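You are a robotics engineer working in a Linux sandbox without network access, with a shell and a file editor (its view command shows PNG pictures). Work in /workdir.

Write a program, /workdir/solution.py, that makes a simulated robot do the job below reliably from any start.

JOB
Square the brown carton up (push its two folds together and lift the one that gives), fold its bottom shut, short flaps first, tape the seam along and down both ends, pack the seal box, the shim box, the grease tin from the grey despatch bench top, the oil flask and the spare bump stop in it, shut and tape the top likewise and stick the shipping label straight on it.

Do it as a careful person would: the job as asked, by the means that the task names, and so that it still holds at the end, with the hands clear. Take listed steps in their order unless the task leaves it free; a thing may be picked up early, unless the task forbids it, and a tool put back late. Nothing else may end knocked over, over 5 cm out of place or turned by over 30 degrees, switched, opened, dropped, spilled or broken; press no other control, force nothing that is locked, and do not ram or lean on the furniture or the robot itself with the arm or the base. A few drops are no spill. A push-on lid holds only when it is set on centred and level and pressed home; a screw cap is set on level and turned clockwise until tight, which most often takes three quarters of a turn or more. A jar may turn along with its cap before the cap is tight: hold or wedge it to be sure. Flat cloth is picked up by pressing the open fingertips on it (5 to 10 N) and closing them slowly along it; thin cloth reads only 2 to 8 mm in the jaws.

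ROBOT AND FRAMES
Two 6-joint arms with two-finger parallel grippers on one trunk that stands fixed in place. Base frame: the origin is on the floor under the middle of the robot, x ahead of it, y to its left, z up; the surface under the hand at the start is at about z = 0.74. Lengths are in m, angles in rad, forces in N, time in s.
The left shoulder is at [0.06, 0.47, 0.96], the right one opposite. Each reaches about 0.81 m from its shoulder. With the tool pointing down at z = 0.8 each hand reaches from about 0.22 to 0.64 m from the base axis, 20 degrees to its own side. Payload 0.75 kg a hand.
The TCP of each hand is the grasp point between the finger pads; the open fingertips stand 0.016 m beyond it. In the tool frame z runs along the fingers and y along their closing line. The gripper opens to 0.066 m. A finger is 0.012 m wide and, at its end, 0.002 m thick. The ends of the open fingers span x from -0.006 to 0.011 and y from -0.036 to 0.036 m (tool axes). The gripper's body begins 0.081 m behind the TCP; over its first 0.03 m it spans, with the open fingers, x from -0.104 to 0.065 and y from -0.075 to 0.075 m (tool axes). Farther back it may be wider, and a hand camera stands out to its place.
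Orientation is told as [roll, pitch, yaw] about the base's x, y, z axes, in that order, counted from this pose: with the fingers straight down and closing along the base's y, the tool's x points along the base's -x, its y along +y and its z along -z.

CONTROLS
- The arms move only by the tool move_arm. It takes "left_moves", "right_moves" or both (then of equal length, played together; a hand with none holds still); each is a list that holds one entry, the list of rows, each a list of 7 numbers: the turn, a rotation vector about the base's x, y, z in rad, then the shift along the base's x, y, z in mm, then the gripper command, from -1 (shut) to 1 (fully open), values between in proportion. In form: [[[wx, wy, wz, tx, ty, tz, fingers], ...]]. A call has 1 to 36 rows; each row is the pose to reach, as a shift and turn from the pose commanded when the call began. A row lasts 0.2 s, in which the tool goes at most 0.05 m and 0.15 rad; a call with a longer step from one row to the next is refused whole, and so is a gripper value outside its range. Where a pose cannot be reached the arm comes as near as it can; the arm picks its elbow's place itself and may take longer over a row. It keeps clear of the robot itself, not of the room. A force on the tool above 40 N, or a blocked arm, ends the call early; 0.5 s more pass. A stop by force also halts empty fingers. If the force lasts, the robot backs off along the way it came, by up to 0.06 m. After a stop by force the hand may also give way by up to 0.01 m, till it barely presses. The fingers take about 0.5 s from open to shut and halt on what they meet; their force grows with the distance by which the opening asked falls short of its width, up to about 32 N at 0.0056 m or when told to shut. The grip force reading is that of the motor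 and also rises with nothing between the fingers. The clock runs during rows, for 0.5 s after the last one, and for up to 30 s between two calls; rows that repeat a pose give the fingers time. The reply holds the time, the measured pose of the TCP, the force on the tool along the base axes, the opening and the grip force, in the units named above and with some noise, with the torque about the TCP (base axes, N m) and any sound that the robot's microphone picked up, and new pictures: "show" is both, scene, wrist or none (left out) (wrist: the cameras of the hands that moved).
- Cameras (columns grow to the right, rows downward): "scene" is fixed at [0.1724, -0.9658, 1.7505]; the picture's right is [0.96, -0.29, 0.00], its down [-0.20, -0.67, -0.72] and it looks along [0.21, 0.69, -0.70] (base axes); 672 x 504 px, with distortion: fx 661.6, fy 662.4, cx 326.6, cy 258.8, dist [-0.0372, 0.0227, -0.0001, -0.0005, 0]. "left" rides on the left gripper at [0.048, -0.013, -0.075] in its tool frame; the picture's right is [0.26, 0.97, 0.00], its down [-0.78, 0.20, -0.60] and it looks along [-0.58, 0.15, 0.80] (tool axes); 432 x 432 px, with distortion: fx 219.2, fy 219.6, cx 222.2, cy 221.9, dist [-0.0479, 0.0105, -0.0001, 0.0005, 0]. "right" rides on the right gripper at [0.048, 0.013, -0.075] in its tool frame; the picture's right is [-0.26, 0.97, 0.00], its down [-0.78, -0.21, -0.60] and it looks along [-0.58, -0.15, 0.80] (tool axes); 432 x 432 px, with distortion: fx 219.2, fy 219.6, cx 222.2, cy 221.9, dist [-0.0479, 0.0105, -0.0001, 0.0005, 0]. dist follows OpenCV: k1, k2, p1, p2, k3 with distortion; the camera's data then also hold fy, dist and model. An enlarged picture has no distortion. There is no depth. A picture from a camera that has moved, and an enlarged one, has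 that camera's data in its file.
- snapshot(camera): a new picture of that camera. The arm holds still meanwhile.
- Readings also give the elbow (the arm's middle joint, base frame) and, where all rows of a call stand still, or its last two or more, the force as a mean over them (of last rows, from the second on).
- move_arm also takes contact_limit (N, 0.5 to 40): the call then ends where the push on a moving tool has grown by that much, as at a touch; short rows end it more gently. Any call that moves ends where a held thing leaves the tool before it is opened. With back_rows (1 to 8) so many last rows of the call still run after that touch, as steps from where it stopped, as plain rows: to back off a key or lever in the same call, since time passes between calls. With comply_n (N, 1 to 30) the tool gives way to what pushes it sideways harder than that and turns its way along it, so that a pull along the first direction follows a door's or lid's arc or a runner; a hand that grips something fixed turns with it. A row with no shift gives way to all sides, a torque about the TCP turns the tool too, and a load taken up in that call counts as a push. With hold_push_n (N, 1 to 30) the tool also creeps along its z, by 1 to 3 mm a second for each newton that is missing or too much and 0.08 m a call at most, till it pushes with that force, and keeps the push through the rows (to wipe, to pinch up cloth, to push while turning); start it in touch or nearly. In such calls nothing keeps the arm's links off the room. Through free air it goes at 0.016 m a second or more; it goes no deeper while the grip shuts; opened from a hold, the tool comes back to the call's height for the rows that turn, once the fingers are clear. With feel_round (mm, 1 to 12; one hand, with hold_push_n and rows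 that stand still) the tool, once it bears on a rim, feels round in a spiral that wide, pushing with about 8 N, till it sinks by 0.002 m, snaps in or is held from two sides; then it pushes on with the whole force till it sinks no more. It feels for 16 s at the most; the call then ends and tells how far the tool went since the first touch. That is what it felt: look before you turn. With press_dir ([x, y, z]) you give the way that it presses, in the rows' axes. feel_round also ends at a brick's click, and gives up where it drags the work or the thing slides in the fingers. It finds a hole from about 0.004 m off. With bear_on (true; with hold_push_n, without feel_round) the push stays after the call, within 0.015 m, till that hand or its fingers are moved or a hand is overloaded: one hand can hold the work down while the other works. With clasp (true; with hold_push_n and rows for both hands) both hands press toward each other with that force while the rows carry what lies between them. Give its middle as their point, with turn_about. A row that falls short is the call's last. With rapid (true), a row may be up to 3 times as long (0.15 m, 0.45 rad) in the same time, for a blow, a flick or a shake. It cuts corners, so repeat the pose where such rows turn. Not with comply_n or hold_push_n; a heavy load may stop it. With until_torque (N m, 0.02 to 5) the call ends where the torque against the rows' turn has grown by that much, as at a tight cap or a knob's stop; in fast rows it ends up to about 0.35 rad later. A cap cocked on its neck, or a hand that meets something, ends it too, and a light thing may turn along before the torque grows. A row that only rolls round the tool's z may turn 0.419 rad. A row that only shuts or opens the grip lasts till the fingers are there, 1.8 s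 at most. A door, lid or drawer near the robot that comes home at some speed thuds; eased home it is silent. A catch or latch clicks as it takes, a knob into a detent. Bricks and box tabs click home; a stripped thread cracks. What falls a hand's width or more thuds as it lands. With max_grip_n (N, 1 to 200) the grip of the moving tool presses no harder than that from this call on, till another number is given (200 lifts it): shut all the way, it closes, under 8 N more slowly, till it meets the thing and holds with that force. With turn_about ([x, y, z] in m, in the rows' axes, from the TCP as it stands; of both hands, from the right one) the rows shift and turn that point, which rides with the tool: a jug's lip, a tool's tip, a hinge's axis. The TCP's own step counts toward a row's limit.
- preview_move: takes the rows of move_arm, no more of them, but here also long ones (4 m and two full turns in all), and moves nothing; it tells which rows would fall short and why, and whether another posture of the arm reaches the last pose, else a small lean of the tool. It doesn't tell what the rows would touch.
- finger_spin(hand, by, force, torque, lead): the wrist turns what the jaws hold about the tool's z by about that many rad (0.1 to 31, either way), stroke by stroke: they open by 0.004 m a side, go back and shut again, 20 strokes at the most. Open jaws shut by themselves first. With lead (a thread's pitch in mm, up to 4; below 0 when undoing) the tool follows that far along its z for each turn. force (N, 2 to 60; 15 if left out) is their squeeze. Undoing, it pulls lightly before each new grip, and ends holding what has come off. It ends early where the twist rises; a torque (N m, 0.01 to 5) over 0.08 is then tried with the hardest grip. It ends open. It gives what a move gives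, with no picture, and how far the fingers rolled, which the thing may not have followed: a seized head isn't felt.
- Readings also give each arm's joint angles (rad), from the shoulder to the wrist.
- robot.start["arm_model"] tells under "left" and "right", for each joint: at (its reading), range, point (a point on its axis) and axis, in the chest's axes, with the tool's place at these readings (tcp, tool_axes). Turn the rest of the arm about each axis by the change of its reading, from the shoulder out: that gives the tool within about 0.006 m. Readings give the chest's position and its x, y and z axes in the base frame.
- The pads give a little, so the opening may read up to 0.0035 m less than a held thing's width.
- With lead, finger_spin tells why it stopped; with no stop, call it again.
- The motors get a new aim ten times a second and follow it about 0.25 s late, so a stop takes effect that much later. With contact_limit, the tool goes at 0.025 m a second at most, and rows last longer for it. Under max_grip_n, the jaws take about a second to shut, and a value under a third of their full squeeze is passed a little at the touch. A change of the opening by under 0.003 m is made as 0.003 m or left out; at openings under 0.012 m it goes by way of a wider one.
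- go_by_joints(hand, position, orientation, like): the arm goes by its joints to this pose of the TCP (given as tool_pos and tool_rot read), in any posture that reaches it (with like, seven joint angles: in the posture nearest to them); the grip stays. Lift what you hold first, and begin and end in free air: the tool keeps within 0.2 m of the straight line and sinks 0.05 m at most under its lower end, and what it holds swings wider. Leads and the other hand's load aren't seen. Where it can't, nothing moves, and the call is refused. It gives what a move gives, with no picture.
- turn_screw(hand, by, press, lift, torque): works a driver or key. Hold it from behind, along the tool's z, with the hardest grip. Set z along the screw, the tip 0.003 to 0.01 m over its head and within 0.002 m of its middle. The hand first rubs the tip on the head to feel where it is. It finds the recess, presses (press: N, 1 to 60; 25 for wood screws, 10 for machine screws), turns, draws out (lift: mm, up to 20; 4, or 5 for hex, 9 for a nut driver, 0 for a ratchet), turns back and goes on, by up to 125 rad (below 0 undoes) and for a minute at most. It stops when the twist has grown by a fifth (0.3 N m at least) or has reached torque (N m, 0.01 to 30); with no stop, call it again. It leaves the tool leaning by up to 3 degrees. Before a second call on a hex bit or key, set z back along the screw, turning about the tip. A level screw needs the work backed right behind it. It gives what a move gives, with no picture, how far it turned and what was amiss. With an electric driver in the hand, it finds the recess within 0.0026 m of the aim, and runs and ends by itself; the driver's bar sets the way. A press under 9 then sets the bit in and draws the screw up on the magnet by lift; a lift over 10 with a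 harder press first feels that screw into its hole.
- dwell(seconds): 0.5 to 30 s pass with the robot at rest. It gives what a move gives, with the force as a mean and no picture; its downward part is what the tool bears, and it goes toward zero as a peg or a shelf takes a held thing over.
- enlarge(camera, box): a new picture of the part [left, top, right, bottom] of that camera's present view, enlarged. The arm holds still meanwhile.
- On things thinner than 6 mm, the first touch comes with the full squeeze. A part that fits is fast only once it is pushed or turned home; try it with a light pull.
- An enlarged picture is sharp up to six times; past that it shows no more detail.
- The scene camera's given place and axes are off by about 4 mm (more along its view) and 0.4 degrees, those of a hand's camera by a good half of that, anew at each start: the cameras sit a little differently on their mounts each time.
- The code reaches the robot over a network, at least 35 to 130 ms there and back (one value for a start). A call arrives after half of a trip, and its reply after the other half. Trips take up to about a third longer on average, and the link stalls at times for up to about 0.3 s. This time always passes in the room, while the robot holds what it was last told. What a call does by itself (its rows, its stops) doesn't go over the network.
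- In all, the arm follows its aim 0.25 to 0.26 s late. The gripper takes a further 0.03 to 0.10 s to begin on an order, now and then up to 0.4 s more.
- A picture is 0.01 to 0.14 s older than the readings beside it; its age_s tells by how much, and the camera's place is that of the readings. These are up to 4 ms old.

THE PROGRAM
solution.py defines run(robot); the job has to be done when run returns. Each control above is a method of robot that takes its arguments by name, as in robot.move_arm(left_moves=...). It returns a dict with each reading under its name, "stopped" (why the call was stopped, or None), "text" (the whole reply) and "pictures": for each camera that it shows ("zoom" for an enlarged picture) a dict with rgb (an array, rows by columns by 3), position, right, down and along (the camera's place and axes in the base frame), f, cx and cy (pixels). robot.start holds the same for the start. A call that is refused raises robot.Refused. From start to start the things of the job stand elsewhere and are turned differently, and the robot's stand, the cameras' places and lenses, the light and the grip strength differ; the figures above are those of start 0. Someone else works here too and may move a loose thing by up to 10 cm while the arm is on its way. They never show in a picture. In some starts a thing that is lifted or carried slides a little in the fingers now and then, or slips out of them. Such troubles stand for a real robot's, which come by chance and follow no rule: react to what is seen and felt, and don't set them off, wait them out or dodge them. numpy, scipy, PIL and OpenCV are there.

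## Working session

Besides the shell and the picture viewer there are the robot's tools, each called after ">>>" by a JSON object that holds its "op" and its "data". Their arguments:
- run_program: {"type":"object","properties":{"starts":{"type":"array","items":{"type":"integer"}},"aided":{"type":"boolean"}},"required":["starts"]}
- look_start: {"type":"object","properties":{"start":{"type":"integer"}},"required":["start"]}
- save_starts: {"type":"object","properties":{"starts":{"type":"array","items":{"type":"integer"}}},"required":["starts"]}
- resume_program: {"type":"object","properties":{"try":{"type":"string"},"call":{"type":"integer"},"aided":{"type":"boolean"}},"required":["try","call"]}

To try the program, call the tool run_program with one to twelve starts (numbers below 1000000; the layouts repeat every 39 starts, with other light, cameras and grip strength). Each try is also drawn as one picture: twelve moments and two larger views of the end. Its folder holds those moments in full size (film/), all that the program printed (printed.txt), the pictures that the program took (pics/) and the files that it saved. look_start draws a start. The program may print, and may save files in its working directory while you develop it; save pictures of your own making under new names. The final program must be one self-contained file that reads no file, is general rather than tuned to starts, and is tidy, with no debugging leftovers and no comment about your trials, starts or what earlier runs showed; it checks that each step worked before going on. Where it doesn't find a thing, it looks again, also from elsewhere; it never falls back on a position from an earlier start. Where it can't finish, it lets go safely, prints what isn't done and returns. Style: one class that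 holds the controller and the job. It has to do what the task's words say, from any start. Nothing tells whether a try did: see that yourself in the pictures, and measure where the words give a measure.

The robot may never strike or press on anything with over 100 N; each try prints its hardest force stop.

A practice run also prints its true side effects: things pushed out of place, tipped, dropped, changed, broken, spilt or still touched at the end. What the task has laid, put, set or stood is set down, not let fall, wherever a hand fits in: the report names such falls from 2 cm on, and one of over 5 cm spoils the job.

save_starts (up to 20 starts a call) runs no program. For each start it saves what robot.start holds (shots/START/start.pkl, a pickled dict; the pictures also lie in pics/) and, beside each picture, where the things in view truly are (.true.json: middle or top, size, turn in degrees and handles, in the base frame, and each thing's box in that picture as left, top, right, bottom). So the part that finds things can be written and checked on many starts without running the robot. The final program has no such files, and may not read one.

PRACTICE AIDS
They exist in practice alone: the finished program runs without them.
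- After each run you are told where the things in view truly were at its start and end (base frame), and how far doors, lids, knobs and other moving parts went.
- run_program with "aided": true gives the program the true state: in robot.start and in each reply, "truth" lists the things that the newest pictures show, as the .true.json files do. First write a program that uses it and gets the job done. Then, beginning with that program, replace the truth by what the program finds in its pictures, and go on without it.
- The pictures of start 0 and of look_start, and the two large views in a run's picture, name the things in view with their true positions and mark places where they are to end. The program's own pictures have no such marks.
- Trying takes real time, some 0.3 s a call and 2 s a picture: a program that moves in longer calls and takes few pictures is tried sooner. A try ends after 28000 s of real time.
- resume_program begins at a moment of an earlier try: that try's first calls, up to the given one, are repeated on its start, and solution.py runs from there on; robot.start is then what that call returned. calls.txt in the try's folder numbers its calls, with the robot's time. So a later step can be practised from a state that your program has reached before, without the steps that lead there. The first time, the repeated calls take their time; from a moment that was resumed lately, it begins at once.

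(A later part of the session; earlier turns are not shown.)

View /workdir/runs/160_start70/film.png

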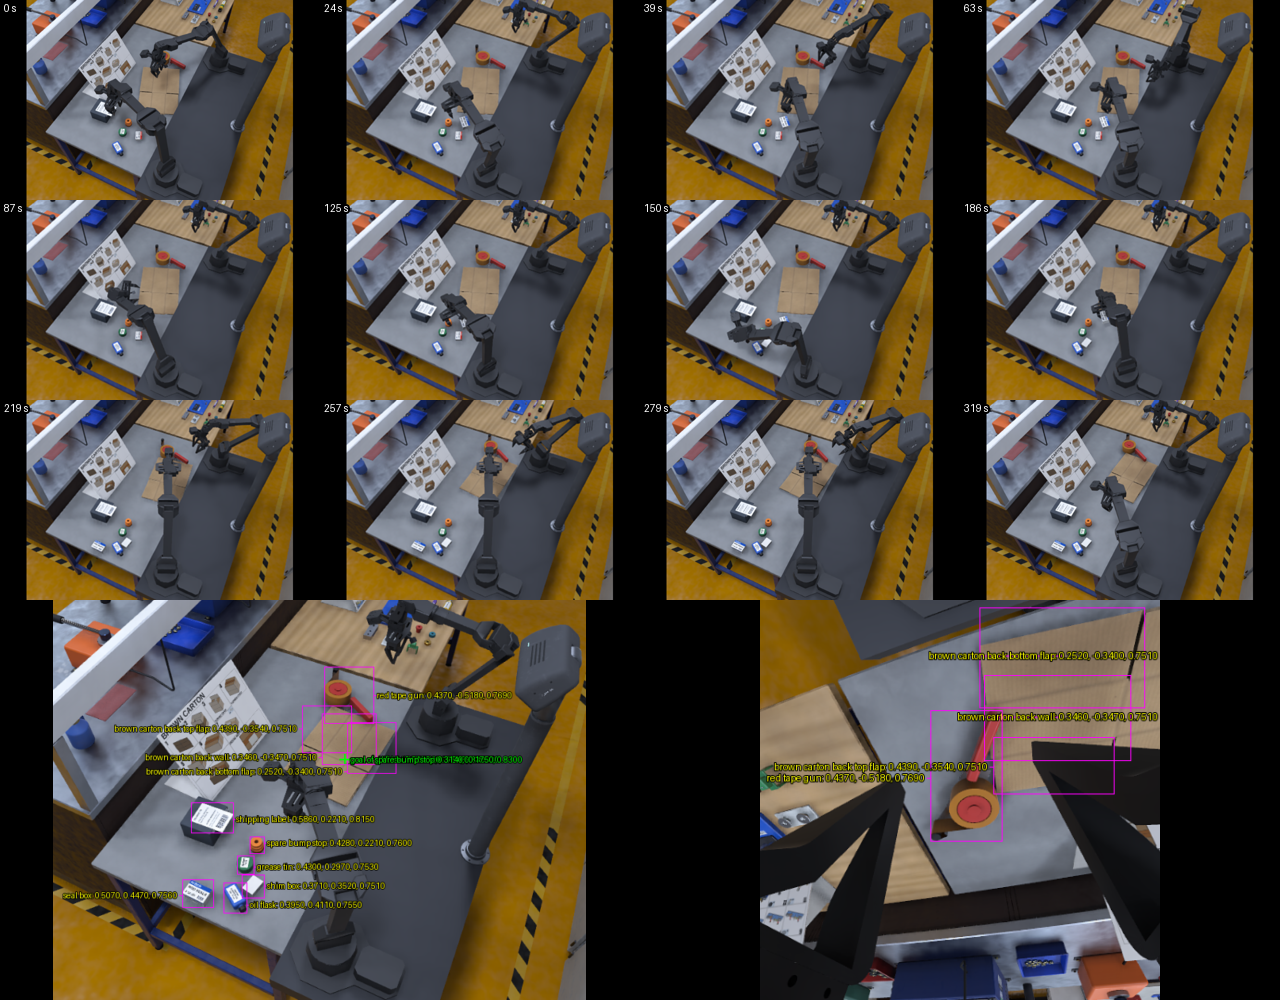

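```bash
cd /workdir && ls && wc -l src/* && cat src/c_motion.py
```

```text
__pycache__
build.sh
cfg.sh
dev
final.py
fl.sh
log.sh
mk.sh
pics
res.sh
rolls.sh
runs
shots
solution.py
src
src_before_tidy
start0
sum.sh
tmp
tools_montage.py
   436 src/a_geom.py
   255 src/a_poses.py
   255 src/b_vision.py
   203 src/c_motion.py
   222 src/d_look.py
   279 src/e_bench.py
   306 src/f_carton.py
   184 src/g_tape.py
   197 src/h_job.py
     4 src/z_run.py
  2341 total
class Packer:
    """Moves the two arms, looks through the cameras and does the job."""

    def __init__(self, robot):
        self.robot = robot
        self.state = dict(robot.start)
        self.errors = {camera: np.zeros(18) for camera in CAMERAS}
        self.way = {hand: np.zeros(6) for hand in SIDE}
        self.grip = {hand: 1.0 for hand in SIDE}
        self.goal = {hand: self.tool(hand) for hand in SIDE}
        self.aim, self.command, self.places, self.held = {}, {}, {}, {}
        self.shapes, self.handled = dict(THINGS), None
        self.misses, self.gun_home, self.fold_pushes = [], None, cycle((16, 19, 14, 22))
        self.upset = self.barred = self.jammed = False
        self.blocks = {"bench": (pose([0.7, 0, 0.37]), [0.48, 2, 0.37]),
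                       "stand": (pose([-0.2, 0, 0.415]), [0.383, 0.61, 0.415]),
                       "board": board(pose([0.53, -0.15, TABLE]), 0.45),
                       "unseen": (pose([0.45, -0.2, TABLE]), [0.3, 0.7, 0.085])}
        for hand in SIDE:
            self.blocks[hand + " shoulder"] = pose(shoulder(hand) - 0.04 * Z), [0.055, 0.055, 0.09]
            self.blocks[hand + " foot"] = pose(shoulder(hand) - 0.13 * Z), [0.104, 0.062, 0.055]
        self.rest_free(SIDE)
        self.mount = {hand: inverse(self.reading(hand)) @ camera_pose(robot.start["pictures"][hand]) for hand in SIDE}
        self.grey = {camera: np.float32([140, 145, 155]) for camera in CAMERAS}

    # ------------------------------------------------------------ readings

    def call(self, name, **arguments):
        try:
            reply = getattr(self.robot, name)(**arguments)
        except self.robot.Refused as refusal:
            self.rest_free(SIDE)
            raise Trouble(f"a call was refused ({refusal})") from refusal
        self.state.update(reply)
        return reply

    def reading(self, hand):
        turn = Rotation.from_euler("xyz", self.state[hand + "_tool_rot"]).as_matrix()
        return pose(self.state[hand + "_tool_pos"], turn @ TOOL_DOWN)

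    def joints(self, hand):
        return joints_for(hand, self.reading(hand))[0]

    def tool(self, hand):
        """Where the tool truly is."""
        return true_pose(hand, self.errors[hand], self.joints(hand))

    def posture(self, hand, frame, near=np.zeros(6)):
        """Joint readings at which the tool is truly at frame, and their margin."""
        errors = self.errors[hand]
        joints, margin = joints_for(hand, inverse(arm_foot(hand, errors)) @ frame, near)
        return joints - errors[:6], margin

    def solve(self, hand, frame, near):
        joints, margin = self.posture(hand, frame, near)
        if margin < -0.1:
            raise Trouble(f"the {hand} arm cannot reach {frame[:3, 3].round(2)}")
        return joints

    # ------------------------------------------------------------ moving

    def rest_free(self, hands):
        """These hands touch nothing, so their readings tell where their commands lie."""
        for hand in hands:
            self.aim[hand] = self.joints(hand)
            self.command[hand] = forward(hand, self.aim[hand] + lag(hand, self.aim[hand], self.way[hand]))

    def play(self, rows, grip, **options):
        """Sends the arms through rows of joint angles."""
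        self.grip.update(grip or {})
        for first in range(0, len(next(iter(rows.values()))), 36):
            moves = {}
            for hand in rows:
                start, steps = self.command[hand], []
                for joints in rows[hand][first:first + 36]:
                    self.way[hand] = np.clip(self.way[hand] + (joints - self.aim[hand]) / 0.002, -1, 1)
                    step = difference(self.command[hand], forward(hand, joints + lag(hand, joints, self.way[hand])))
                    step /= max(1, np.linalg.norm(step[:3]) / 0.049, np.linalg.norm(step[3:]) / 0.148)
                    self.aim[hand], self.command[hand] = joints, nudged(self.command[hand], step)
                    step = difference(start, self.command[hand])
                    steps.append(np.r_[step[3:], 1000 * step[:3], self.grip[hand]].tolist())
                moves[hand + "_moves"] = [steps]
            reply = self.call("move_arm", **moves, **options)
            if reply["stopped"]:
                for hand in SIDE:
                    self.aim[hand], self.command[hand] = self.joints(hand), self.reading(hand)
                    self.goal[hand] = self.tool(hand)
                raise Trouble(f"a move was stopped ({reply['stopped']})")
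            self.rest_free([hand for hand in rows if f"{hand} hand out of reach" in reply["text"]])

    def move(self, speed=0.15, spin=0.6, grip=None, rest=1, free=(), options=None, **paths):
        """Takes each named hand along straight lines through its pose or poses, both in step.

        The hands in free touch nothing at the end.
        """
        paths = {hand: list(np.reshape(path, (-1, 4, 4))) for hand, path in paths.items()}
        legs = max([1] + [len(path) for path in paths.values()])
        for hand in grip or {}:
            paths.setdefault(hand, [self.goal[hand]] * legs)
        times, routes, rows = np.full(legs, 1e-3), {}, {}
        for hand, path in paths.items():
            routes[hand] = [true_pose(hand, self.errors[hand], self.aim[hand])] + path
            steps = np.array([difference(a, b) for a, b in zip(routes[hand], path)])
            times = np.max([times, np.linalg.norm(steps[:, :3], axis=1) / speed,
                            np.linalg.norm(steps[:, 3:], axis=1) / spin], axis=0)
        clock = np.linspace(0, times.sum(), int(times.sum() / 0.2) + 2)[1:]
        marks = np.r_[np.interp(clock, np.r_[0, np.cumsum(times)], np.arange(legs + 1)), [legs] * rest]
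        for hand, route in routes.items():
            joints, rows[hand] = self.aim[hand], []
            for mark in marks:
                leg = min(int(mark), legs - 1)
                joints = self.solve(hand, blend(route[leg], route[leg + 1], mark - leg), joints)
                rows[hand].append(joints)
        self.goal.update({hand: path[-1] for hand, path in paths.items()})
        self.play(rows, grip, **(options or {}))
        self.rest_free(free)

    def swing(self, grip=None, **targets):
        """Takes each named hand through free air by its joints to its pose."""
        ends, count = {}, 1
        self.goal.update(targets)
        for hand, frame in targets.items():
            start, end = self.aim[hand], self.solve(hand, frame, np.zeros(6))
            way = [forward(hand, joints) for joints in np.linspace(start, end, 11)]
            steps = np.array([difference(a, b) for a, b in zip(way, way[1:])])
            count = max(count, 10 * np.linalg.norm(steps[:, :3], axis=1).max() / 0.045,
                        10 * np.linalg.norm(steps[:, 3:], axis=1).max() / 0.14, np.abs(end - start).max() / 0.2)
            ends[hand] = start, end
        rows = {hand: [*np.linspace(start, end, int(count) + 2)[1:], end] for hand, (start, end) in ends.items()}
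        self.play(rows, grip)
        self.rest_free(targets)

    def balls(self, hand, joints):
        """Middles and radii of balls that cover an arm and what it holds."""
        load = []
        if hand in self.held:
            name, frame = self.held[hand]
            load = [[*apply(frame, ball[:3]), ball[3]] for ball in thing_balls(name)]
        middles, radii = arm_balls(hand, joints + self.errors[hand][:6], 0.033 * (self.grip[hand] + 1), load)
        return apply(arm_foot(hand, self.errors[hand]), middles), radii

    def clearance(self, hand, joints, other):
        """The gap between an arm and anything known on the bench or the other arm, at these joint angles of both."""
        middles, radii = self.balls(hand, joints)
        others, sizes = self.balls(OTHER[hand], other)
        gaps = np.linalg.norm(middles[:, None] - others, axis=2).T - sizes[:, None] - 0.02
        return (np.vstack([gaps] + [block_gap(block, middles) for block in self.blocks.values()]) - radii).min()

    def travel(self, grip=None, margin=0.025, rise=0.0, **targets):
        """Takes each named hand straight up, by rise if it can, over whatever lies between, and down to its pose."""
        starts, ends = {}, {}
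        last = {**self.aim, **{hand: self.solve(hand, target, np.zeros(6)) for hand, target in targets.items()}}
        ways = {hand: np.linspace(self.aim[hand], last[hand], 15) for hand in SIDE}
        for hand, target in targets.items():
            best = None
            for up, down in sorted(np.ndindex(6, 6), key=lambda steps: (0.05 * steps[0] < rise, sum(steps))):
                start = leaned(hand, shifted(self.goal[hand], 0.05 * up * Z)) if up else self.goal[hand]
                end = leaned(hand, shifted(target, 0.05 * down * Z)) if down else target
                if min(room(hand, [start]) if up else 0, room(hand, [end, target])) < -0.05:
                    continue
                way = np.linspace(self.solve(hand, start, self.aim[hand]), self.solve(hand, end, np.zeros(6)), 15)
                gaps = np.array([self.clearance(hand, *both) for both in zip(way, ways[OTHER[hand]])])
                short = (np.minimum(margin, np.minimum(gaps[0] + RAMP, gaps[-1] + RAMP[::-1])) - gaps).max()
                lack = max(short, 0) + np.maximum(0.01 - gaps[[0, -1]], 0).sum() / 2
                if best is None or lack < best[0] - 0.001:
                    best = lack, short, start, end, way
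                if lack == 0:
                    break
            if best is None or best[1] > margin:
                raise Trouble(f"the {hand} hand has no free way to {target[:3, 3].round(2)}")
            starts[hand], ends[hand], ways[hand] = best[2:]
        if any(starts[hand] is not self.goal[hand] for hand in targets):
            self.move(free=targets, speed=0.2, rest=0, **starts)
        self.swing(grip, **ends)
        if any(ends[hand] is not targets[hand] for hand in targets):
            self.move(free=targets, **targets)

    def offset(self, hand):
        """Where the tool is, counted from its goal."""
        return (self.tool(hand) - self.goal[hand])[:3, 3]

    def settle(self, *hands):
        """Brings hands that touch nothing exactly to their goals."""
        for _ in range(2):
            off = [hand for hand in hands if np.linalg.norm(self.offset(hand)) > 0.002]
            if off:
                self.move(free=off, **{hand: self.goal[hand] for hand in off})

    def back_off(self, hand, distance):
        return leaned(hand, self.goal[hand] @ pose(-distance * Z))

    def raised(self, hand, height):
        return leaned(hand, shifted(self.goal[hand], height * Z))

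    def back_and_up(self, hand, distance, height):
        return [self.back_off(hand, distance), leaned(hand, shifted(self.back_off(hand, distance), height * Z))]

    def span(self):
        """The distance between the two hands' fingertips."""
        return np.linalg.norm(apply(self.tool("left"), FINGERTIP) - apply(self.tool("right"), FINGERTIP))

    def opening(self, hand):
        return self.state[hand + "_opening"]
```

```bash
cd /workdir && cat src/e_bench.py
```

```text
    # ------------------------------------------------------------ the bench and the places for the work

    def survey(self):
        """Finds the carton, the bench's edges, the leaflet's board and everything else."""
        views = self.overview()
        self.calibrate(views)
        maps, grid = self.above(views, ["card", "grey", "light"], TABLE, (0.12, -0.6), (0.85, 0.6), 0.004)
        top, step = np.maximum(maps["card"], maps["grey"]), [1, 1, 1, -1, -1, -1]
        self.near_edge = grid[np.convolve(top[:70, 25:200].mean(axis=1), step, "valid").argmax() + 3, 0, 0]
        self.left_edge = grid[0, np.convolve(top[50:120, 190:].mean(axis=0), step, "valid").argmin() + 193, 1]
        far = np.s_[90:, :225]
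        _, foot = match({name: maps[name][far] for name in maps}, grid[far], BOARD, np.arange(-15, 16, 2) * DEG)
        self.blocks["board"] = board(foot, 0.215)
        for name in THINGS:
            if self.find_near(name, views, pose([0.45, -0.6 if name == "tape gun" else 0.1, TABLE]), 0.38) is None:
                self.spot(name, views)
        del self.blocks["unseen"]

    def misfit(self, needs, names):
        """How much room the work lacks: at the arms' limits, and between these blocks and the arms or the carton."""
        middles, radii, margin = needs
        lacks = [0.02 - margin / 7]
        for name in names:
            gaps = block_gap(self.blocks[name], middles) - radii
            lacks += [0.02 - gaps[radii > 0].min(), 0.7 * (0.022 - gaps[radii == 0].min())]
        return np.linalg.norm(np.maximum(lacks, 0))

    def best_place(self, places, work):
        """The first of the places where the work has room and is within reach, else the one that lacks least."""
        best = np.inf, None
        for place in places:
            misfit = self.misfit(work(place), FIXTURES)
            if misfit < best[0] - 0.001:
                best = misfit, place
            if misfit < 0.001:
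                break
        return best[1]

    def suits(self, work, place, planned, slack):
        """Whether a place near the planned one is about as good for the work."""
        names = set(self.blocks) - {"bench", "carton"}
        near = np.abs(difference(place, planned) * [1, 1, 0, 0, 0, 0.2]).max() < 0.025 + 2 * slack
        return near and self.misfit(work(place), names) < self.misfit(work(planned), names) + slack

    def places_near(self, x, y, degrees, height, turns):
        """Frames on the bench about a wanted one, nearest first."""
        steps = product((0, 0.02, 0.04, -0.02, -0.04), np.arange(-0.18, 0.07, 0.02), turns)
        steps = sorted(steps, key=lambda step: np.linalg.norm(np.array(step) * [1.3, 1, 0.003]))
        return [standing(x + dx, y + dy, (degrees + turn) * DEG, height)
                for dx, dy, turn in steps if x + dx > self.near_edge + 0.085]

    def plan(self):
        """Chooses the places for squaring, taping and packing, and notes what part of the bench they take."""
        edge = self.near_edge
        folds = self.places_near(max(0.36, edge + 0.11), 0.04, -90, 0, (0, 8, -8, 16, -16))
        self.fold_place, self.slide = self.best_place(product(folds, (0, 0.04, 0.08)), lambda choice: squaring(*choice))
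        places = self.places_near(max(0.35, edge + 0.12), -0.1, -38, ON_END, (0, 8, -8, 16, -16, 24))
        self.work_place = self.best_place(places, taping)
        places = self.places_near(max(0.35, edge + 0.13), -0.05, -75, ON_END, (0, 6, -8, -16))
        self.pack_place = self.best_place(places, packing)
        points = [carton_points(lying(fold, 0.03), 0.03) for fold in self.drag_way(self.fold_place)]
        points += [carton_points(frame) for frame in standing_up(lying(self.fold_place, np.pi / 2), self.pack_place)]
        points += [carton_points(blend(self.pack_place, self.work_place, share)) for share in (0.3, 0.6)]
        middles, radii, _ = joined(squaring(self.fold_place, 0), taping(self.work_place), packing(self.pack_place),
                                   sweep([("left", on_blank("left", [self.fold_place], 0.045)[0])], points))
        low = middles[:, 2] - radii < TABLE + 0.05
        self.taken = middles[low, :2], np.maximum(radii[low], 0.005)

    def spare_room(self, name, place):
        """How far an item at this place is from the part of the bench that the work takes."""
        middles, radii = self.taken
        frame, half = thing_block(name, place)
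        return (block_gap((frame, half), np.c_[middles, np.full(len(radii), frame[2, 3])]) - radii).min()

    # ------------------------------------------------------------ items

    def gap(self, hand, frames, blocks):
        """The least gap between these blocks and an arm at any of these poses."""
        middles, radii, _ = sweep([(hand, frame) for frame in frames], [])
        return min((block_gap(block, middles) - radii).min() for block in blocks)

    def merit(self, hand, frame, blocks):
        """How well a hand can get to a pose among blocks: its least gap or joint margin, in m, up to 12 mm."""
        joints, margin = self.posture(hand, frame)
        if margin < 0.05:
            return -1
        way_in = [frame @ pose(-back * Z) for back in (0, 0.02, 0.04, 0.065)] + [hovering(hand, frame)]
        over = min(self.posture(hand, way, joints)[1] for way in (way_in[2], leaned(hand, shifted(frame, 0.06 * Z))))
        return min(self.gap(hand, way_in, blocks), (margin - 0.05) / 24, over / 5, 0.012) if over > 0 else -1

    def around(self, name, **instead):
        """The blocks round a thing; the hands' fingertips may come down to the bench and to flat card."""
        blocks = {**self.blocks, **instead}
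        flat = ["bench", "carton"] if min(blocks["carton"][1]) < 0.01 else ["bench"]
        return [(shifted(frame, -0.01 * Z) if other in flat else frame, half)
                for other, (frame, half) in blocks.items() if other != name]

    def grasps(self, name, hand, place, leans, blocks, least=-0.002):
        """Usable tool poses round an item at this place, the most fitting first. Round items sit deep in the jaws."""
        length, width, height, _ = self.shapes[name]
        depth = 0.009 if length == width else 0.003
        middle = np.array([-0.008 * (name == "oil flask"), 0, height / 2 + depth / 3])
        home = bearing(place[:3, 3] - shoulder(hand)) - bearing(place[:, 0])
        turns = home + np.arange(0, 360, 20) * DEG if length == width else np.array([0, np.pi])
        found = []
        for lean, tilt, turn in product(leans, (0, 12, -12) if length != width else [0], turns):
            grasp = pose(middle, rot(Z * turn) @ hand_axes(lean, tilt)) @ pose(depth * Z - FINGERTIP)
            merit = self.merit(hand, place @ grasp, blocks)
            merit -= 0.008 * sum(np.linalg.norm(difference(place @ grasp, miss) * [8, 8, 8, 1, 1, 1]) < 0.3
                                 for miss in self.misses)
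            if merit > least:
                found.append((merit - 2e-4 * (abs(lean - leans[0]) + abs(tilt)) - 1e-3 * abs(wrap(turn - home)), grasp))
        return [grasp for _, grasp in sorted(found, key=lambda entry: -entry[0])]

    def packing_grasps(self, name, place, least=-0.002):
        """Grasps by which an item can be set level into the carton when that stands ready for packing."""
        blocks = self.around(name, carton=carton_block(self.pack_place, np.pi / 2, np.r_[OPEN, SHUT]))
        return self.grasps(name, "left", place, SLOTS[name][1] + np.array([0, 10, -10, 20, -20]), blocks, least)

    def unmoved(self, name, hand, slack):
        """Whether the hand's camera shows a thing about where it was; if not, it is looked for."""
        place = self.places[name]
        if self.find_near(name, [self.picture(hand)], place, 0.02, 10, 0.38) is None:
            self.spot(name)
            return False
        return np.abs(difference(place, self.places[name]) * [1, 1, 0, 0, 0, 0.07]).max() < slack

    def pick(self, name, hand, choose, force):
        """Grips a thing by the grasp that choose gives for its place, with looks on the way down; gives that grasp."""
        for slack in (0.009, 0.009, 0.012, 0.016, 0.022):
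            grasp = choose(self.places[name])
            self.travel(grip={hand: 1}, **{hand: hovering(hand, self.places[name] @ grasp)})
            if self.unmoved(name, hand, slack):
                self.move(free=[hand], **{hand: self.places[name] @ grasp @ pose(-0.04 * Z)})
                self.settle(hand)
                if self.unmoved(name, hand, slack):
                    break
        else:
            raise Trouble(f"the {name} is not where it was seen")
        self.move(speed=0.05, **{hand: [self.places[name] @ grasp @ pose(-back * Z) for back in (0.035, 0)]})
        if self.offset(hand)[2] > 0.008:
            self.misses.append(self.goal[hand])
            raise Trouble(f"the fingers did not get down round the {name}")
        self.move(grip={hand: -1}, rest=7, options={"max_grip_n": force})
        self.held[hand] = name, inverse(self.tool(hand)) @ self.places[name]
        del self.blocks[name]
        return grasp

    def holds(self, hand):
        """Whether the jaws stand at the width of what they should hold."""
        name = self.held[hand][0]
        return -0.011 < self.opening(hand) - {"tape gun": 0.026, "label": 0}.get(name, 2 * THINGS[name][1]) < 0.005

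    def take_item(self, name, hand, choose):
        """Picks an item up, after a look at how it sits between the fingers."""
        self.handled = name
        self.pick(name, hand, choose, 10)
        meant = self.held[hand][1]
        place = self.find_near(name, [self.picture(hand)], self.places[name], 0.02, 20, 0.42)
        self.blocks.pop(name, None)
        if place is not None:
            self.held[hand] = name, inverse(self.tool(hand)) @ place
        if not self.holds(hand) or np.linalg.norm((self.held[hand][1] - meant)[:3, 3]) > 0.015:
            self.release(hand)
            raise Trouble(f"the {name} was not gripped properly")
        self.move(speed=0.1, free=[hand], **{hand: self.raised(hand, 0.07)})

    def release(self, hand, gap=0.008):
        """Opens the jaws a little, and notes where the thing now stands."""
        name, frame = self.held.pop(hand)
        place = self.tool(hand) @ frame
        self.places[name] = standing(*place[:2, 3], bearing(place[:, 0]), 0)
        self.blocks[name] = thing_block(name, self.places[name])
        self.move(grip={hand: min(1.0, (self.opening(hand) + gap + 0.002) / 0.033 - 1)}, rest=3)

    def set_down(self, hand, place):
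        """Sets what the hand holds down on the bench."""
        name, frame = self.held[hand]
        target = shifted(place @ inverse(frame), 0.001 * Z)
        self.travel(**{hand: leaned(hand, shifted(target, 0.07 * Z))})
        self.move(free=[hand], **{hand: shifted(target, 0.02 * Z)})
        self.move(speed=0.02, **{hand: target})
        if not self.holds(hand):
            raise Trouble(f"the {name} slipped out")
        self.release(hand, 0.016)
        self.handled = None
        self.move(free=[hand], speed=0.1, **{hand: self.back_and_up(hand, 0.04, 0.05)})

    def ready(self, name, place, least=-0.002):
        return self.spare_room(name, place) > 0.015 and len(self.packing_grasps(name, place, least)) > 0

    def parking(self, name, hand, grasp, final=True):
        """A free place for an item in this grasp: out of the work's way if final, else just nearer to the left arm."""
        size, blocks = THINGS[name][0], self.around(name)
        low, high = (max(self.near_edge, 0.2) + size + 0.01, -0.2), (0.66, self.left_edge - size - 0.005)
        spots = level_grid(low, high, 0.02, TABLE).reshape(-1, 3)
        others = [block for other, block in self.blocks.items() if other not in (name, "bench")]
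        free = np.min([block_gap(block, spots + 0.01 * Z) for block in others], axis=0) - size
        away = (np.linalg.norm(spots[:, None, :2] - self.taken[0], axis=2) - self.taken[1]).min(axis=1) - size
        far = np.linalg.norm((spots - shoulder("left"))[:, :2], axis=1)
        now = np.linalg.norm((self.places[name][:3, 3] - shoulder("left"))[:2])
        usable = (free > 0.012) & (away > 0.005 if final else far < now - 0.06)
        worth = np.minimum(free, 0.035) + final * np.minimum(away, 0.04) - (0.1 if final else 1) * np.abs(far - 0.35)
        for k in sorted(np.nonzero(usable)[0], key=lambda k: -worth[k])[:60]:
            home = bearing(spots[k] - shoulder(hand)) - bearing(-grasp[:, 0])
            for turn in (0, 0.7, -0.7, 1.5, -1.5, 2.3, -2.3):
                place = standing(*spots[k, :2], home + turn, 0)
                if self.merit(hand, place @ grasp, blocks) > 0.006 and (not final or self.ready(name, place, 0.005)):
                    return place
        return None

    def park(self, name):
        """Moves an item out of the work's way, or at least towards the left arm."""
        self.spot(name)
        if self.ready(name, self.places[name]):
            return
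        leans = {"left": [SLOTS[name][1], 10, 25, 40, 50, 0, -10, -20], "right": [45, 30, 15, 0, -10]}
        for final, hand in product((True, False), SIDE):
            for grasp in self.grasps(name, hand, self.places[name], leans[hand], self.around(name))[:4]:
                place = self.parking(name, hand, grasp, final)
                if place is not None:
                    self.withdraw(OTHER[hand])
                    self.take_item(name, hand, lambda seen: self.checked(name, hand, seen, grasp))
                    return self.set_down(hand, place)
        self.draw_out(name, np.arange(0, 360, 15) * DEG)
        self.spot(name)

    def draw_out(self, name, ways):
        """Draws an item's top along by a fingertip, the freest of these ways: a flat one slides, a tall one tips."""
        place, balls = self.places[name], np.array(thing_balls(name))
        others = [block for other, block in self.blocks.items() if other not in (name, "bench")]

        def worth(step):
            middles = apply(place, balls[:, :3]) + np.array([0.2, 0.5, 1])[:, None, None] * step
            gaps = np.min([block_gap(block, middles) - balls[:, 3] for block in others], axis=(0, 2))
            inside = min(middles[-1, :, 0].min() - self.near_edge, self.left_edge - middles[-1, :, 1].max()) - 0.035
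            far = np.linalg.norm(middles[-1].mean(axis=0) - shoulder("left"))
            return np.minimum(gaps, 0.03).sum() + 10 * min(inside, 0) - 0.2 * far

        step = max((0.05 * heading(angle) for angle in ways), key=worth)
        top = apply(place, (self.shapes[name][2] + 0.001) * Z)
        touches = [(hand, tip_pose(top, slope(heading(bearing(top - shoulder(hand)) + aside), dip * DEG), -Z))
                   for hand, dip, aside in product(SIDE, (80, 65, 50), (0, 0.6, -0.6, 1.2, -1.2))]
        merits = [min(0.004, *(self.merit(hand, frame, self.around(name)) for frame in (touch, shifted(touch, step))))
                  for hand, touch in touches]
        if max(merits) < -0.008:
            raise Trouble(f"there is no way to move the {name} aside")
        hand, touch = touches[np.argmax(merits)]
        self.withdraw(OTHER[hand])
        self.press_along(grip=-1, **{hand: [touch, shifted(touch, step)]})
        self.places[name] = shifted(place, step)

    def trace(self, name):
        """Looks how an item lies that may have fallen, and tips it over if it stands on a narrow side."""
        for _ in range(7):
            last = self.places[name]
            place = self.spot(name, fallen=True)
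            if np.linalg.norm((place - last)[:3, 3]) < 0.03:
                if self.shapes[name][2] < THINGS[name][2] + 0.005:
                    return
                self.draw_out(name, bearing(place[:, 1]) + np.array([0, np.pi]))
        raise Trouble(f"the {name} does not come to lie flat")

    def checked(self, name, hand, place, grasp):
        if self.merit(hand, place @ grasp, self.around(name)) < -0.006:
            raise Trouble(f"the {name} cannot be gripped as planned")
        return grasp

    def clear_bench(self):
        """Moves aside the items that are in the work's way or that could not be packed from where they are."""
        for _ in range(4):
            names = [name for name in SLOTS if not self.ready(name, self.places[name])]
            for name in sorted(names, key=lambda name: -self.places[name][1, 3]):
                with suppress(Trouble):
                    self.attempt(self.park, name, tries=1)
        for name in SLOTS:
            if self.spare_room(name, self.places[name]) < 0:
                raise Trouble(f"the {name} is still in the way")
```

```bash
cd /workdir && cat src/a_poses.py
```

```text
# ---------------------------------------------------------------- poses of the hands at work


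def at_left_fold(fold, x, z, dip):
    """The left fingertips on the bench as a stop for the flat carton's left fold."""
    return fold @ tip_pose([x - 0.006 * np.sin(dip), 0, z + 0.006 * np.cos(dip)], slope(X, dip), X)


def at_right_fold(fold, corner, gap, lift=0.0):
    """The right fingertips against the right fold, which has risen with the walls."""
    spot = [LENGTH + WIDTH * np.cos(corner) + gap + 0.005, 0, WIDTH * np.sin(corner) + lift + 0.0015]
    return fold @ tip_pose(spot, slope(-X, 74 * DEG), -Z)


def hooked(fold, corner, push=0.0, lift=0.0):
    """The right hand with one finger on either side of the risen fold."""
    dip = 68 * DEG
    x = LENGTH + WIDTH * np.cos(corner) - 0.066 / np.sin(dip) - push
    spot = np.array([x, 0, 2 * CARD + WIDTH * np.sin(corner) + lift])
    return fold @ tip_pose(spot + 0.033 * np.array([np.sin(dip), 0, -np.cos(dip)]), slope(-X, dip), -Y)


def on_blank(hand, folds, x):
    """The way of an open hand that rides on the flat carton, x from its left fold."""

    def way(across):
        riding = tip_pose([x, 0, 0.015], slope([SIDE[hand], across, 0], 68 * DEG), -Z)
        return [leaned(hand, fold @ riding) for fold in folds]

    return way(easiest(hand, way, (0.6, 0, -0.6, -1.5)))


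def at_end_wall(hand, carton, spot, tilt, gap=0.0, roll=1):
    """Open fingertips on the hand's own end wall, in line with a spot inside the carton."""
    reach = LENGTH / 2 + CARD + gap + 0.006 * abs(np.sin(tilt))
    return carton @ tip_pose(spot - SIDE[hand] * reach * X, slope(SIDE[hand] * X, tilt), -roll * Z)


def standing_up(tube, place):
    """The way of the lying carton through the air on to its far flaps at a place."""
    way, start = [tube], tube @ pose(axes=rot(-X * np.pi / 2))
    for angle in np.linspace(0, np.pi / 2, 7):
        frame = blend(start, place, angle / (np.pi / 2)) @ pose(axes=rot(X * (np.pi / 2 - angle)))
        frame[2, 3] = TABLE + (WIDTH / 2 + CARD) * np.cos(angle) + ON_FLAPS * np.sin(angle)
        way.append(shifted(frame, 0.02 * Z))
    return way + [frame]


def turning_over(start, end):
    """The way of the carton from its open flaps onto its shut end, rolling in the air."""
    middle = at_height(end, 0.185)
    rolled = round(np.arctan2(start[2, 1], start[2, 2]) / (np.pi / 2)) * 90
    way = [start, shifted(start, 0.02 * Z)]
    way += [middle @ pose(axes=rot(X * roll * DEG)) for roll in range(rolled, 181, 18)]
    end = end @ pose(axes=rot(X * np.pi))
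    return way + [blend(way[-1], shifted(end, 0.015 * Z), share) for share in (0.33, 0.67, 1)] + [end]


def on_flap(side, angle, radius, lean, press=0.0):
    """A spot on the outer face of an upper flap (0 to 3), and a tool's z and x there."""
    out, short = heading((side - 1) * np.pi / 2), side % 2
    z, x = -np.sin(lean) * out - np.cos(lean) * Z, np.sin(lean) * Z - np.cos(lean) * out
    run, face = np.cos(angle) * Z - np.sin(angle) * out, np.cos(angle) * out + np.sin(angle) * Z
    crease = out * (LENGTH if short else WIDTH) / 2 + Z * CREASE[short]
    return crease + radius * run + face * (CARD + 0.006 * abs(x @ face) - press), z, x


def round_flap(hand, carton, angle=0.0, back=0.0):
    """The hand round its own end of the upright long flap that is nearer to the robot."""
    spot = on_flap(0, angle, 0.04, 0, CARD / 2)[0] - 0.09 * SIDE[hand] * X
    return carton @ tip_pose(spot, rot(-X * angle) @ slope(SIDE[hand] * X, 58 * DEG), -Z) @ pose(-back * Z)


def on_lid(hand, carton):
    """An open hand on top of the shut carton."""
    x, towards = {"left": (-0.106, -5), "right": (0.098, 155)}[hand]
    return leaned(hand, carton @ tip_pose([x, 0, ON_END + 0.003], slope(heading(towards * DEG), 65 * DEG), -Z))


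def inside_long_flap(hand, carton, degrees, rise=0.0):
    """The shut left hand against the inner face of the nearer long flap, the right hand against the farther one."""
    apart, radius = np.interp(degrees, [5, 25, 50], [0, 0.02, 0.03]), np.interp(degrees, [30, 65], [0.066, 0.082])
    spot = on_flap(1 - SIDE[hand], degrees * DEG, radius, 0, CARD + 0.005)[0] + [-apart * SIDE[hand], 0, rise]
    dip = np.interp(degrees, [25, 50], [68, 48]) * DEG
    return leaned(hand, carton @ tip_pose(spot, slope(SIDE[hand] * X, dip), -Z))


def on_short_flap(hand, carton, angles, press=0.0):
    """The shut hand's way on its short flap, tilted so that its rail slips in between the long flaps."""

    def way(roll, angles=(0, 90, 158), press=0.0):
        frames, tilt = [], rot(X * 25 * DEG)
        for degrees in angles:
            radius, lean = np.interp(degrees, [100, 150], [0.058, 0.066]), np.interp(degrees, [105, 150], [18, 0]) * DEG
            spot, z, x = on_flap(2 + SIDE[hand], degrees * DEG, radius, lean, press)
            frames.append(carton @ tip_pose(spot + 0.035 * Y, tilt @ z, tilt @ rot(z * roll * DEG) @ x))
        return frames

    return way(easiest(hand, way, (0, 25, -25, 40, -40)), angles, press)


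def bending(side, carton, degrees, rest):
    """The force that bends an upper flap so far from the angle at which it rests."""
    face = np.cos(degrees * DEG) * heading((side - 1) * np.pi / 2) + np.sin(degrees * DEG) * Z
    return -np.interp(degrees - rest, [0, 12, 40], [0, 2.4, 3.8]) * carton[:3, :3] @ face


def on_long_flap(hand, carton, degrees, press=0.0):
    """The shut right hand on its long flap; the open left hand on its own, and at last astride the seam."""
    angle = degrees * DEG
    if hand == "right":
        spot, z, _ = on_flap(0, angle, 0.056, 12 * DEG, press + 0.004 * np.cos(angle))
        return carton @ tip_pose(spot + 0.005 * X, rot(Y * 25 * DEG) @ z, -X)
    roll = rot(-X * np.interp(degrees, [0, 55, 90], [5, 25, 0]) * DEG)
    spot = on_flap(2, angle, 0.054, 0, press)[0] - 0.006 * np.cos(angle) * np.array([0, np.cos(angle), np.sin(angle)])
    return carton @ pose(spot - 0.026 * X - 0.033 * roll[:, 1], roll @ axes(slope(X, 53 * DEG), -Z)) @ pose(-FINGERTIP)


def beside_seam(carton, press):
    """The left hand on the shut carton, clear of the tape gun's track."""
    return carton @ tip_pose([-0.03, 0.064, ON_END + 0.003 - press], slope(-Y, 55 * DEG), -Y)


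def gun_frame(carton, x, z, dip):
    """The tape gun in the seam's plane with its roller at x, z of the carton, pointing along the seam and dipping."""
    return carton @ pose([x, 0, z], axes(-Y, slope(X, dip * DEG))) @ pose(-ROLLER)


def gun_grasp(lean, tilt=0):
    """The tool across the handle, in the tape gun's frame; it leans back and tilts sideways (degrees)."""
    return pose([-0.042, -0.0165, 0.025], rot(X * tilt * DEG) @ axes(slope(X, (90 - lean) * DEG), X))


def raising(place, grasp):
    """The tool's way as it raises the gun's handle until the gun hangs at its lean in the fingers, and on up."""
    frame, pivot = place @ grasp, (GUN_LEAN + 5) * DEG - np.arcsin(grasp[0, 2])
    way = [shifted(frame, place[:3, :3] @ [1 - np.cos(angle), 0, np.sin(angle)] * 0.19)
           for angle in np.linspace(0, pivot, 4)]
    return way + [leaned("right", shifted(way[-1], 0.05 * Z))]


def hand_axes(lean, tilt):
    """A tool that points down, leans back about its closing line and tilts sideways (degrees)."""
    return rot(X * tilt * DEG) @ axes(slope(X, (90 - lean) * DEG), -X)


def into_slot(carton, name, held=None):
    """The way of the tool down to an item's place in the carton, for an item held at that frame of the tool.

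    The hand is tilted and weaves, so that its fingers and the two ends of its rail pass the flaps' edges in turn.
    """
    (x, y, z), lean = SLOTS[name]
    turn, half = hand_axes(lean, 24 * np.sign(y)), np.array(THINGS[name][:3]) * [1, 1, 0.5]
    held = pose(FINGERTIP, hand_axes(lean, 0).T) @ pose(-half[2] * Z) if held is None else held
    middle = turn @ apply(held, half[2] * Z)
    end = np.array([x - middle[0], y - turn[1] @ FINGERTIP, z - CREASE[1] + half @ [0, 0.4, 0.91] - middle[2]])
    rail = ON_FLAPS + 0.083 * turn[2, 2]
    weave = [(-0.01, ON_FLAPS + 0.06), (-0.01, ON_FLAPS + 0.015), (0.011, rail + 0.058), (0.011, rail + 0.022),
             (-0.011, rail + 0.002), (-0.011, rail - 0.036), (0, end[2] + 0.008), (0, end[2])]
    return [carton @ pose([end[0], end[1] + aside * np.sign(y), max(height, end[2])], turn) for aside, height in weave]


def pinching(frame, point, dip, swing):
    """A hand with one finger under and one over a sheet that slopes by dip, swung aside in that plane (degrees)."""
    return frame @ pose(point, axes(slope(X, dip * DEG), Y) @ rot(Y * swing * DEG)) @ pose(-FINGERTIP)


def peeling(label, swing):
    """The left hand's way to the label's edge that overhangs the feeder, and up from there."""
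    stations = [(-0.085, 0.075), (-0.045, 0.075), (-0.055, 0.095), (-0.075, 0.155)]
    return [pinching(label, [x, 0, z], 20, swing) for x, z in stations]


def laying(carton, swing):
    """The left hand's way down to the carton with the drooping label, and away from it."""
    stations = [(-0.029, 0.095), (-0.029, 0.06), (-0.037, 0.04), (-0.044, 0.02), (-0.047, 0.008),
                (-0.073, 0.014), (-0.13, 0.06)]
    return [pinching(carton, [x, LABEL_Y, ON_END + z], 25, swing) for x, z in stations]


def dabbing(carton, x, y, z):
    """The shut right hand over a spot of the label."""
    return carton @ tip_pose([x, LABEL_Y + y, ON_END + z], slope([-0.3, 1, 0], 65 * DEG), X)


# ---------------------------------------------------------------- the room that the work needs


def sweep(poses, points):
    """Middles and radii of balls that cover these hand poses and carton points, and the arms' least margin."""
    middles, radii, least = [np.reshape(points, (-1, 3))], [np.zeros(np.size(points) // 3)], np.inf
    for hand, frame in poses:
        joints, margin = joints_for(hand, frame)
        balls = arm_balls(hand, joints)
        middles, radii, least = middles + [balls[0]], radii + [balls[1]], min(least, margin)
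    return np.concatenate(middles), np.concatenate(radii), least


def clasps(frame, spot, tilt):
    return [(hand, at_end_wall(hand, frame, spot, tilt * DEG, 0.025, -1)) for hand in SIDE]


def joined(*needs):
    middles, radii, margins = zip(*needs)
    return np.concatenate(middles), np.concatenate(radii), min(margins)


def overbending(fold):
    """The room for pushing the walls over, in which the carton drifts a little, and for clasping it afterwards."""
    fold = fold @ pose([-0.016, 0.007, 0])
    poses = [("left", at_left_fold(fold, 0.016, 0, 51 * DEG)), ("right", hooked(fold, 135 * DEG, -0.02))]
    points = [carton_points(lying(fold, corner), corner) for corner in np.array([90, 115, 138]) * DEG]
    return sweep(poses + clasps(lying(fold, np.pi / 2), STANDING_SPOT, 0), points)


def squaring(fold, slide):
    poses = [("left", at_left_fold(fold, -0.01, 0, dip * DEG)) for dip in (51, 62)]
    poses += [("right", at_right_fold(fold, 0, 0.012)), ("right", hooked(fold, 20 * DEG, -0.02))]
    points = [carton_points(lying(fold, corner), corner) for corner in np.array([2, 80]) * DEG]
    return joined(sweep(poses, points), overbending(fold @ pose(slide * X)))


def taping(place):
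    poses, held, low = [], gun_grasp(GUN_LEAN), at_height(place, ON_END)
    for carton in (low, at_height(place, ON_FLAPS)):
        poses += [(hand, round_flap(hand, carton)) for hand in SIDE]
        poses += [(hand, on_long_flap(hand, carton, degrees)) for hand in SIDE for degrees in (0, 55, 90)]
        poses += [("left", beside_seam(carton, 0)), ("right", gun_frame(carton, 0.14, 0, 90) @ held)]
        poses += [("right", gun_frame(carton, x, z, dip) @ held)
                  for x, z, dip in ((0.14, 0.1, 90), (-0.145, 0.06, 35), (-0.14, 0, 35), (-0.16, 0, 56))]
    gun = [apply(gun_frame(low, x, 0, dip), GUN_BALLS[:, :3] + [0.02, 0.04, 0]) for x, dip in ((0.14, 90), (-0.16, 56))]
    return sweep(poses, np.concatenate([carton_points(low, flaps=np.r_[OPEN, SHUT]), *gun]))


def packing(place):
    low, high = at_height(place, ON_END), at_height(place, ON_FLAPS)
    poses = [("left", frame) for name in SLOTS for frame in into_slot(low, name)[3::4]]
    poses += [(hand, frame) for hand in SIDE for carton in (low, high)
              for frame in on_short_flap(hand, carton, (0, 150))]
    way = turning_over(low, low)
    poses += clasps(high, STANDING_SPOT, 8) + clasps(way[-1], TURNING_SPOT, -25) + clasps(way[7], TURNING_SPOT, 0)
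    return sweep(poses, carton_points(low, flaps=np.r_[OPEN, SHUT]))


def labelling(label, swing, place):
    """The room for labelling; its margin also counts the gap between the carton and the hand that peels the label."""
    shut = np.r_[SHUT, SHUT]
    middles, radii, at_feeder = sweep([("left", frame) for frame in peeling(label, swing)], [])
    gap = (block_gap(carton_block(place, np.pi / 2, shut), middles) - radii).min()
    poses = [("left", frame) for frame in laying(place, swing)]
    poses += [("right", dabbing(place, x, 0, 0)) for x in (-0.044, 0.04)]
    middles, radii, least = sweep(poses, carton_points(place, flaps=shut))
    return middles, radii, min(least, at_feeder, 9 * gap)
```

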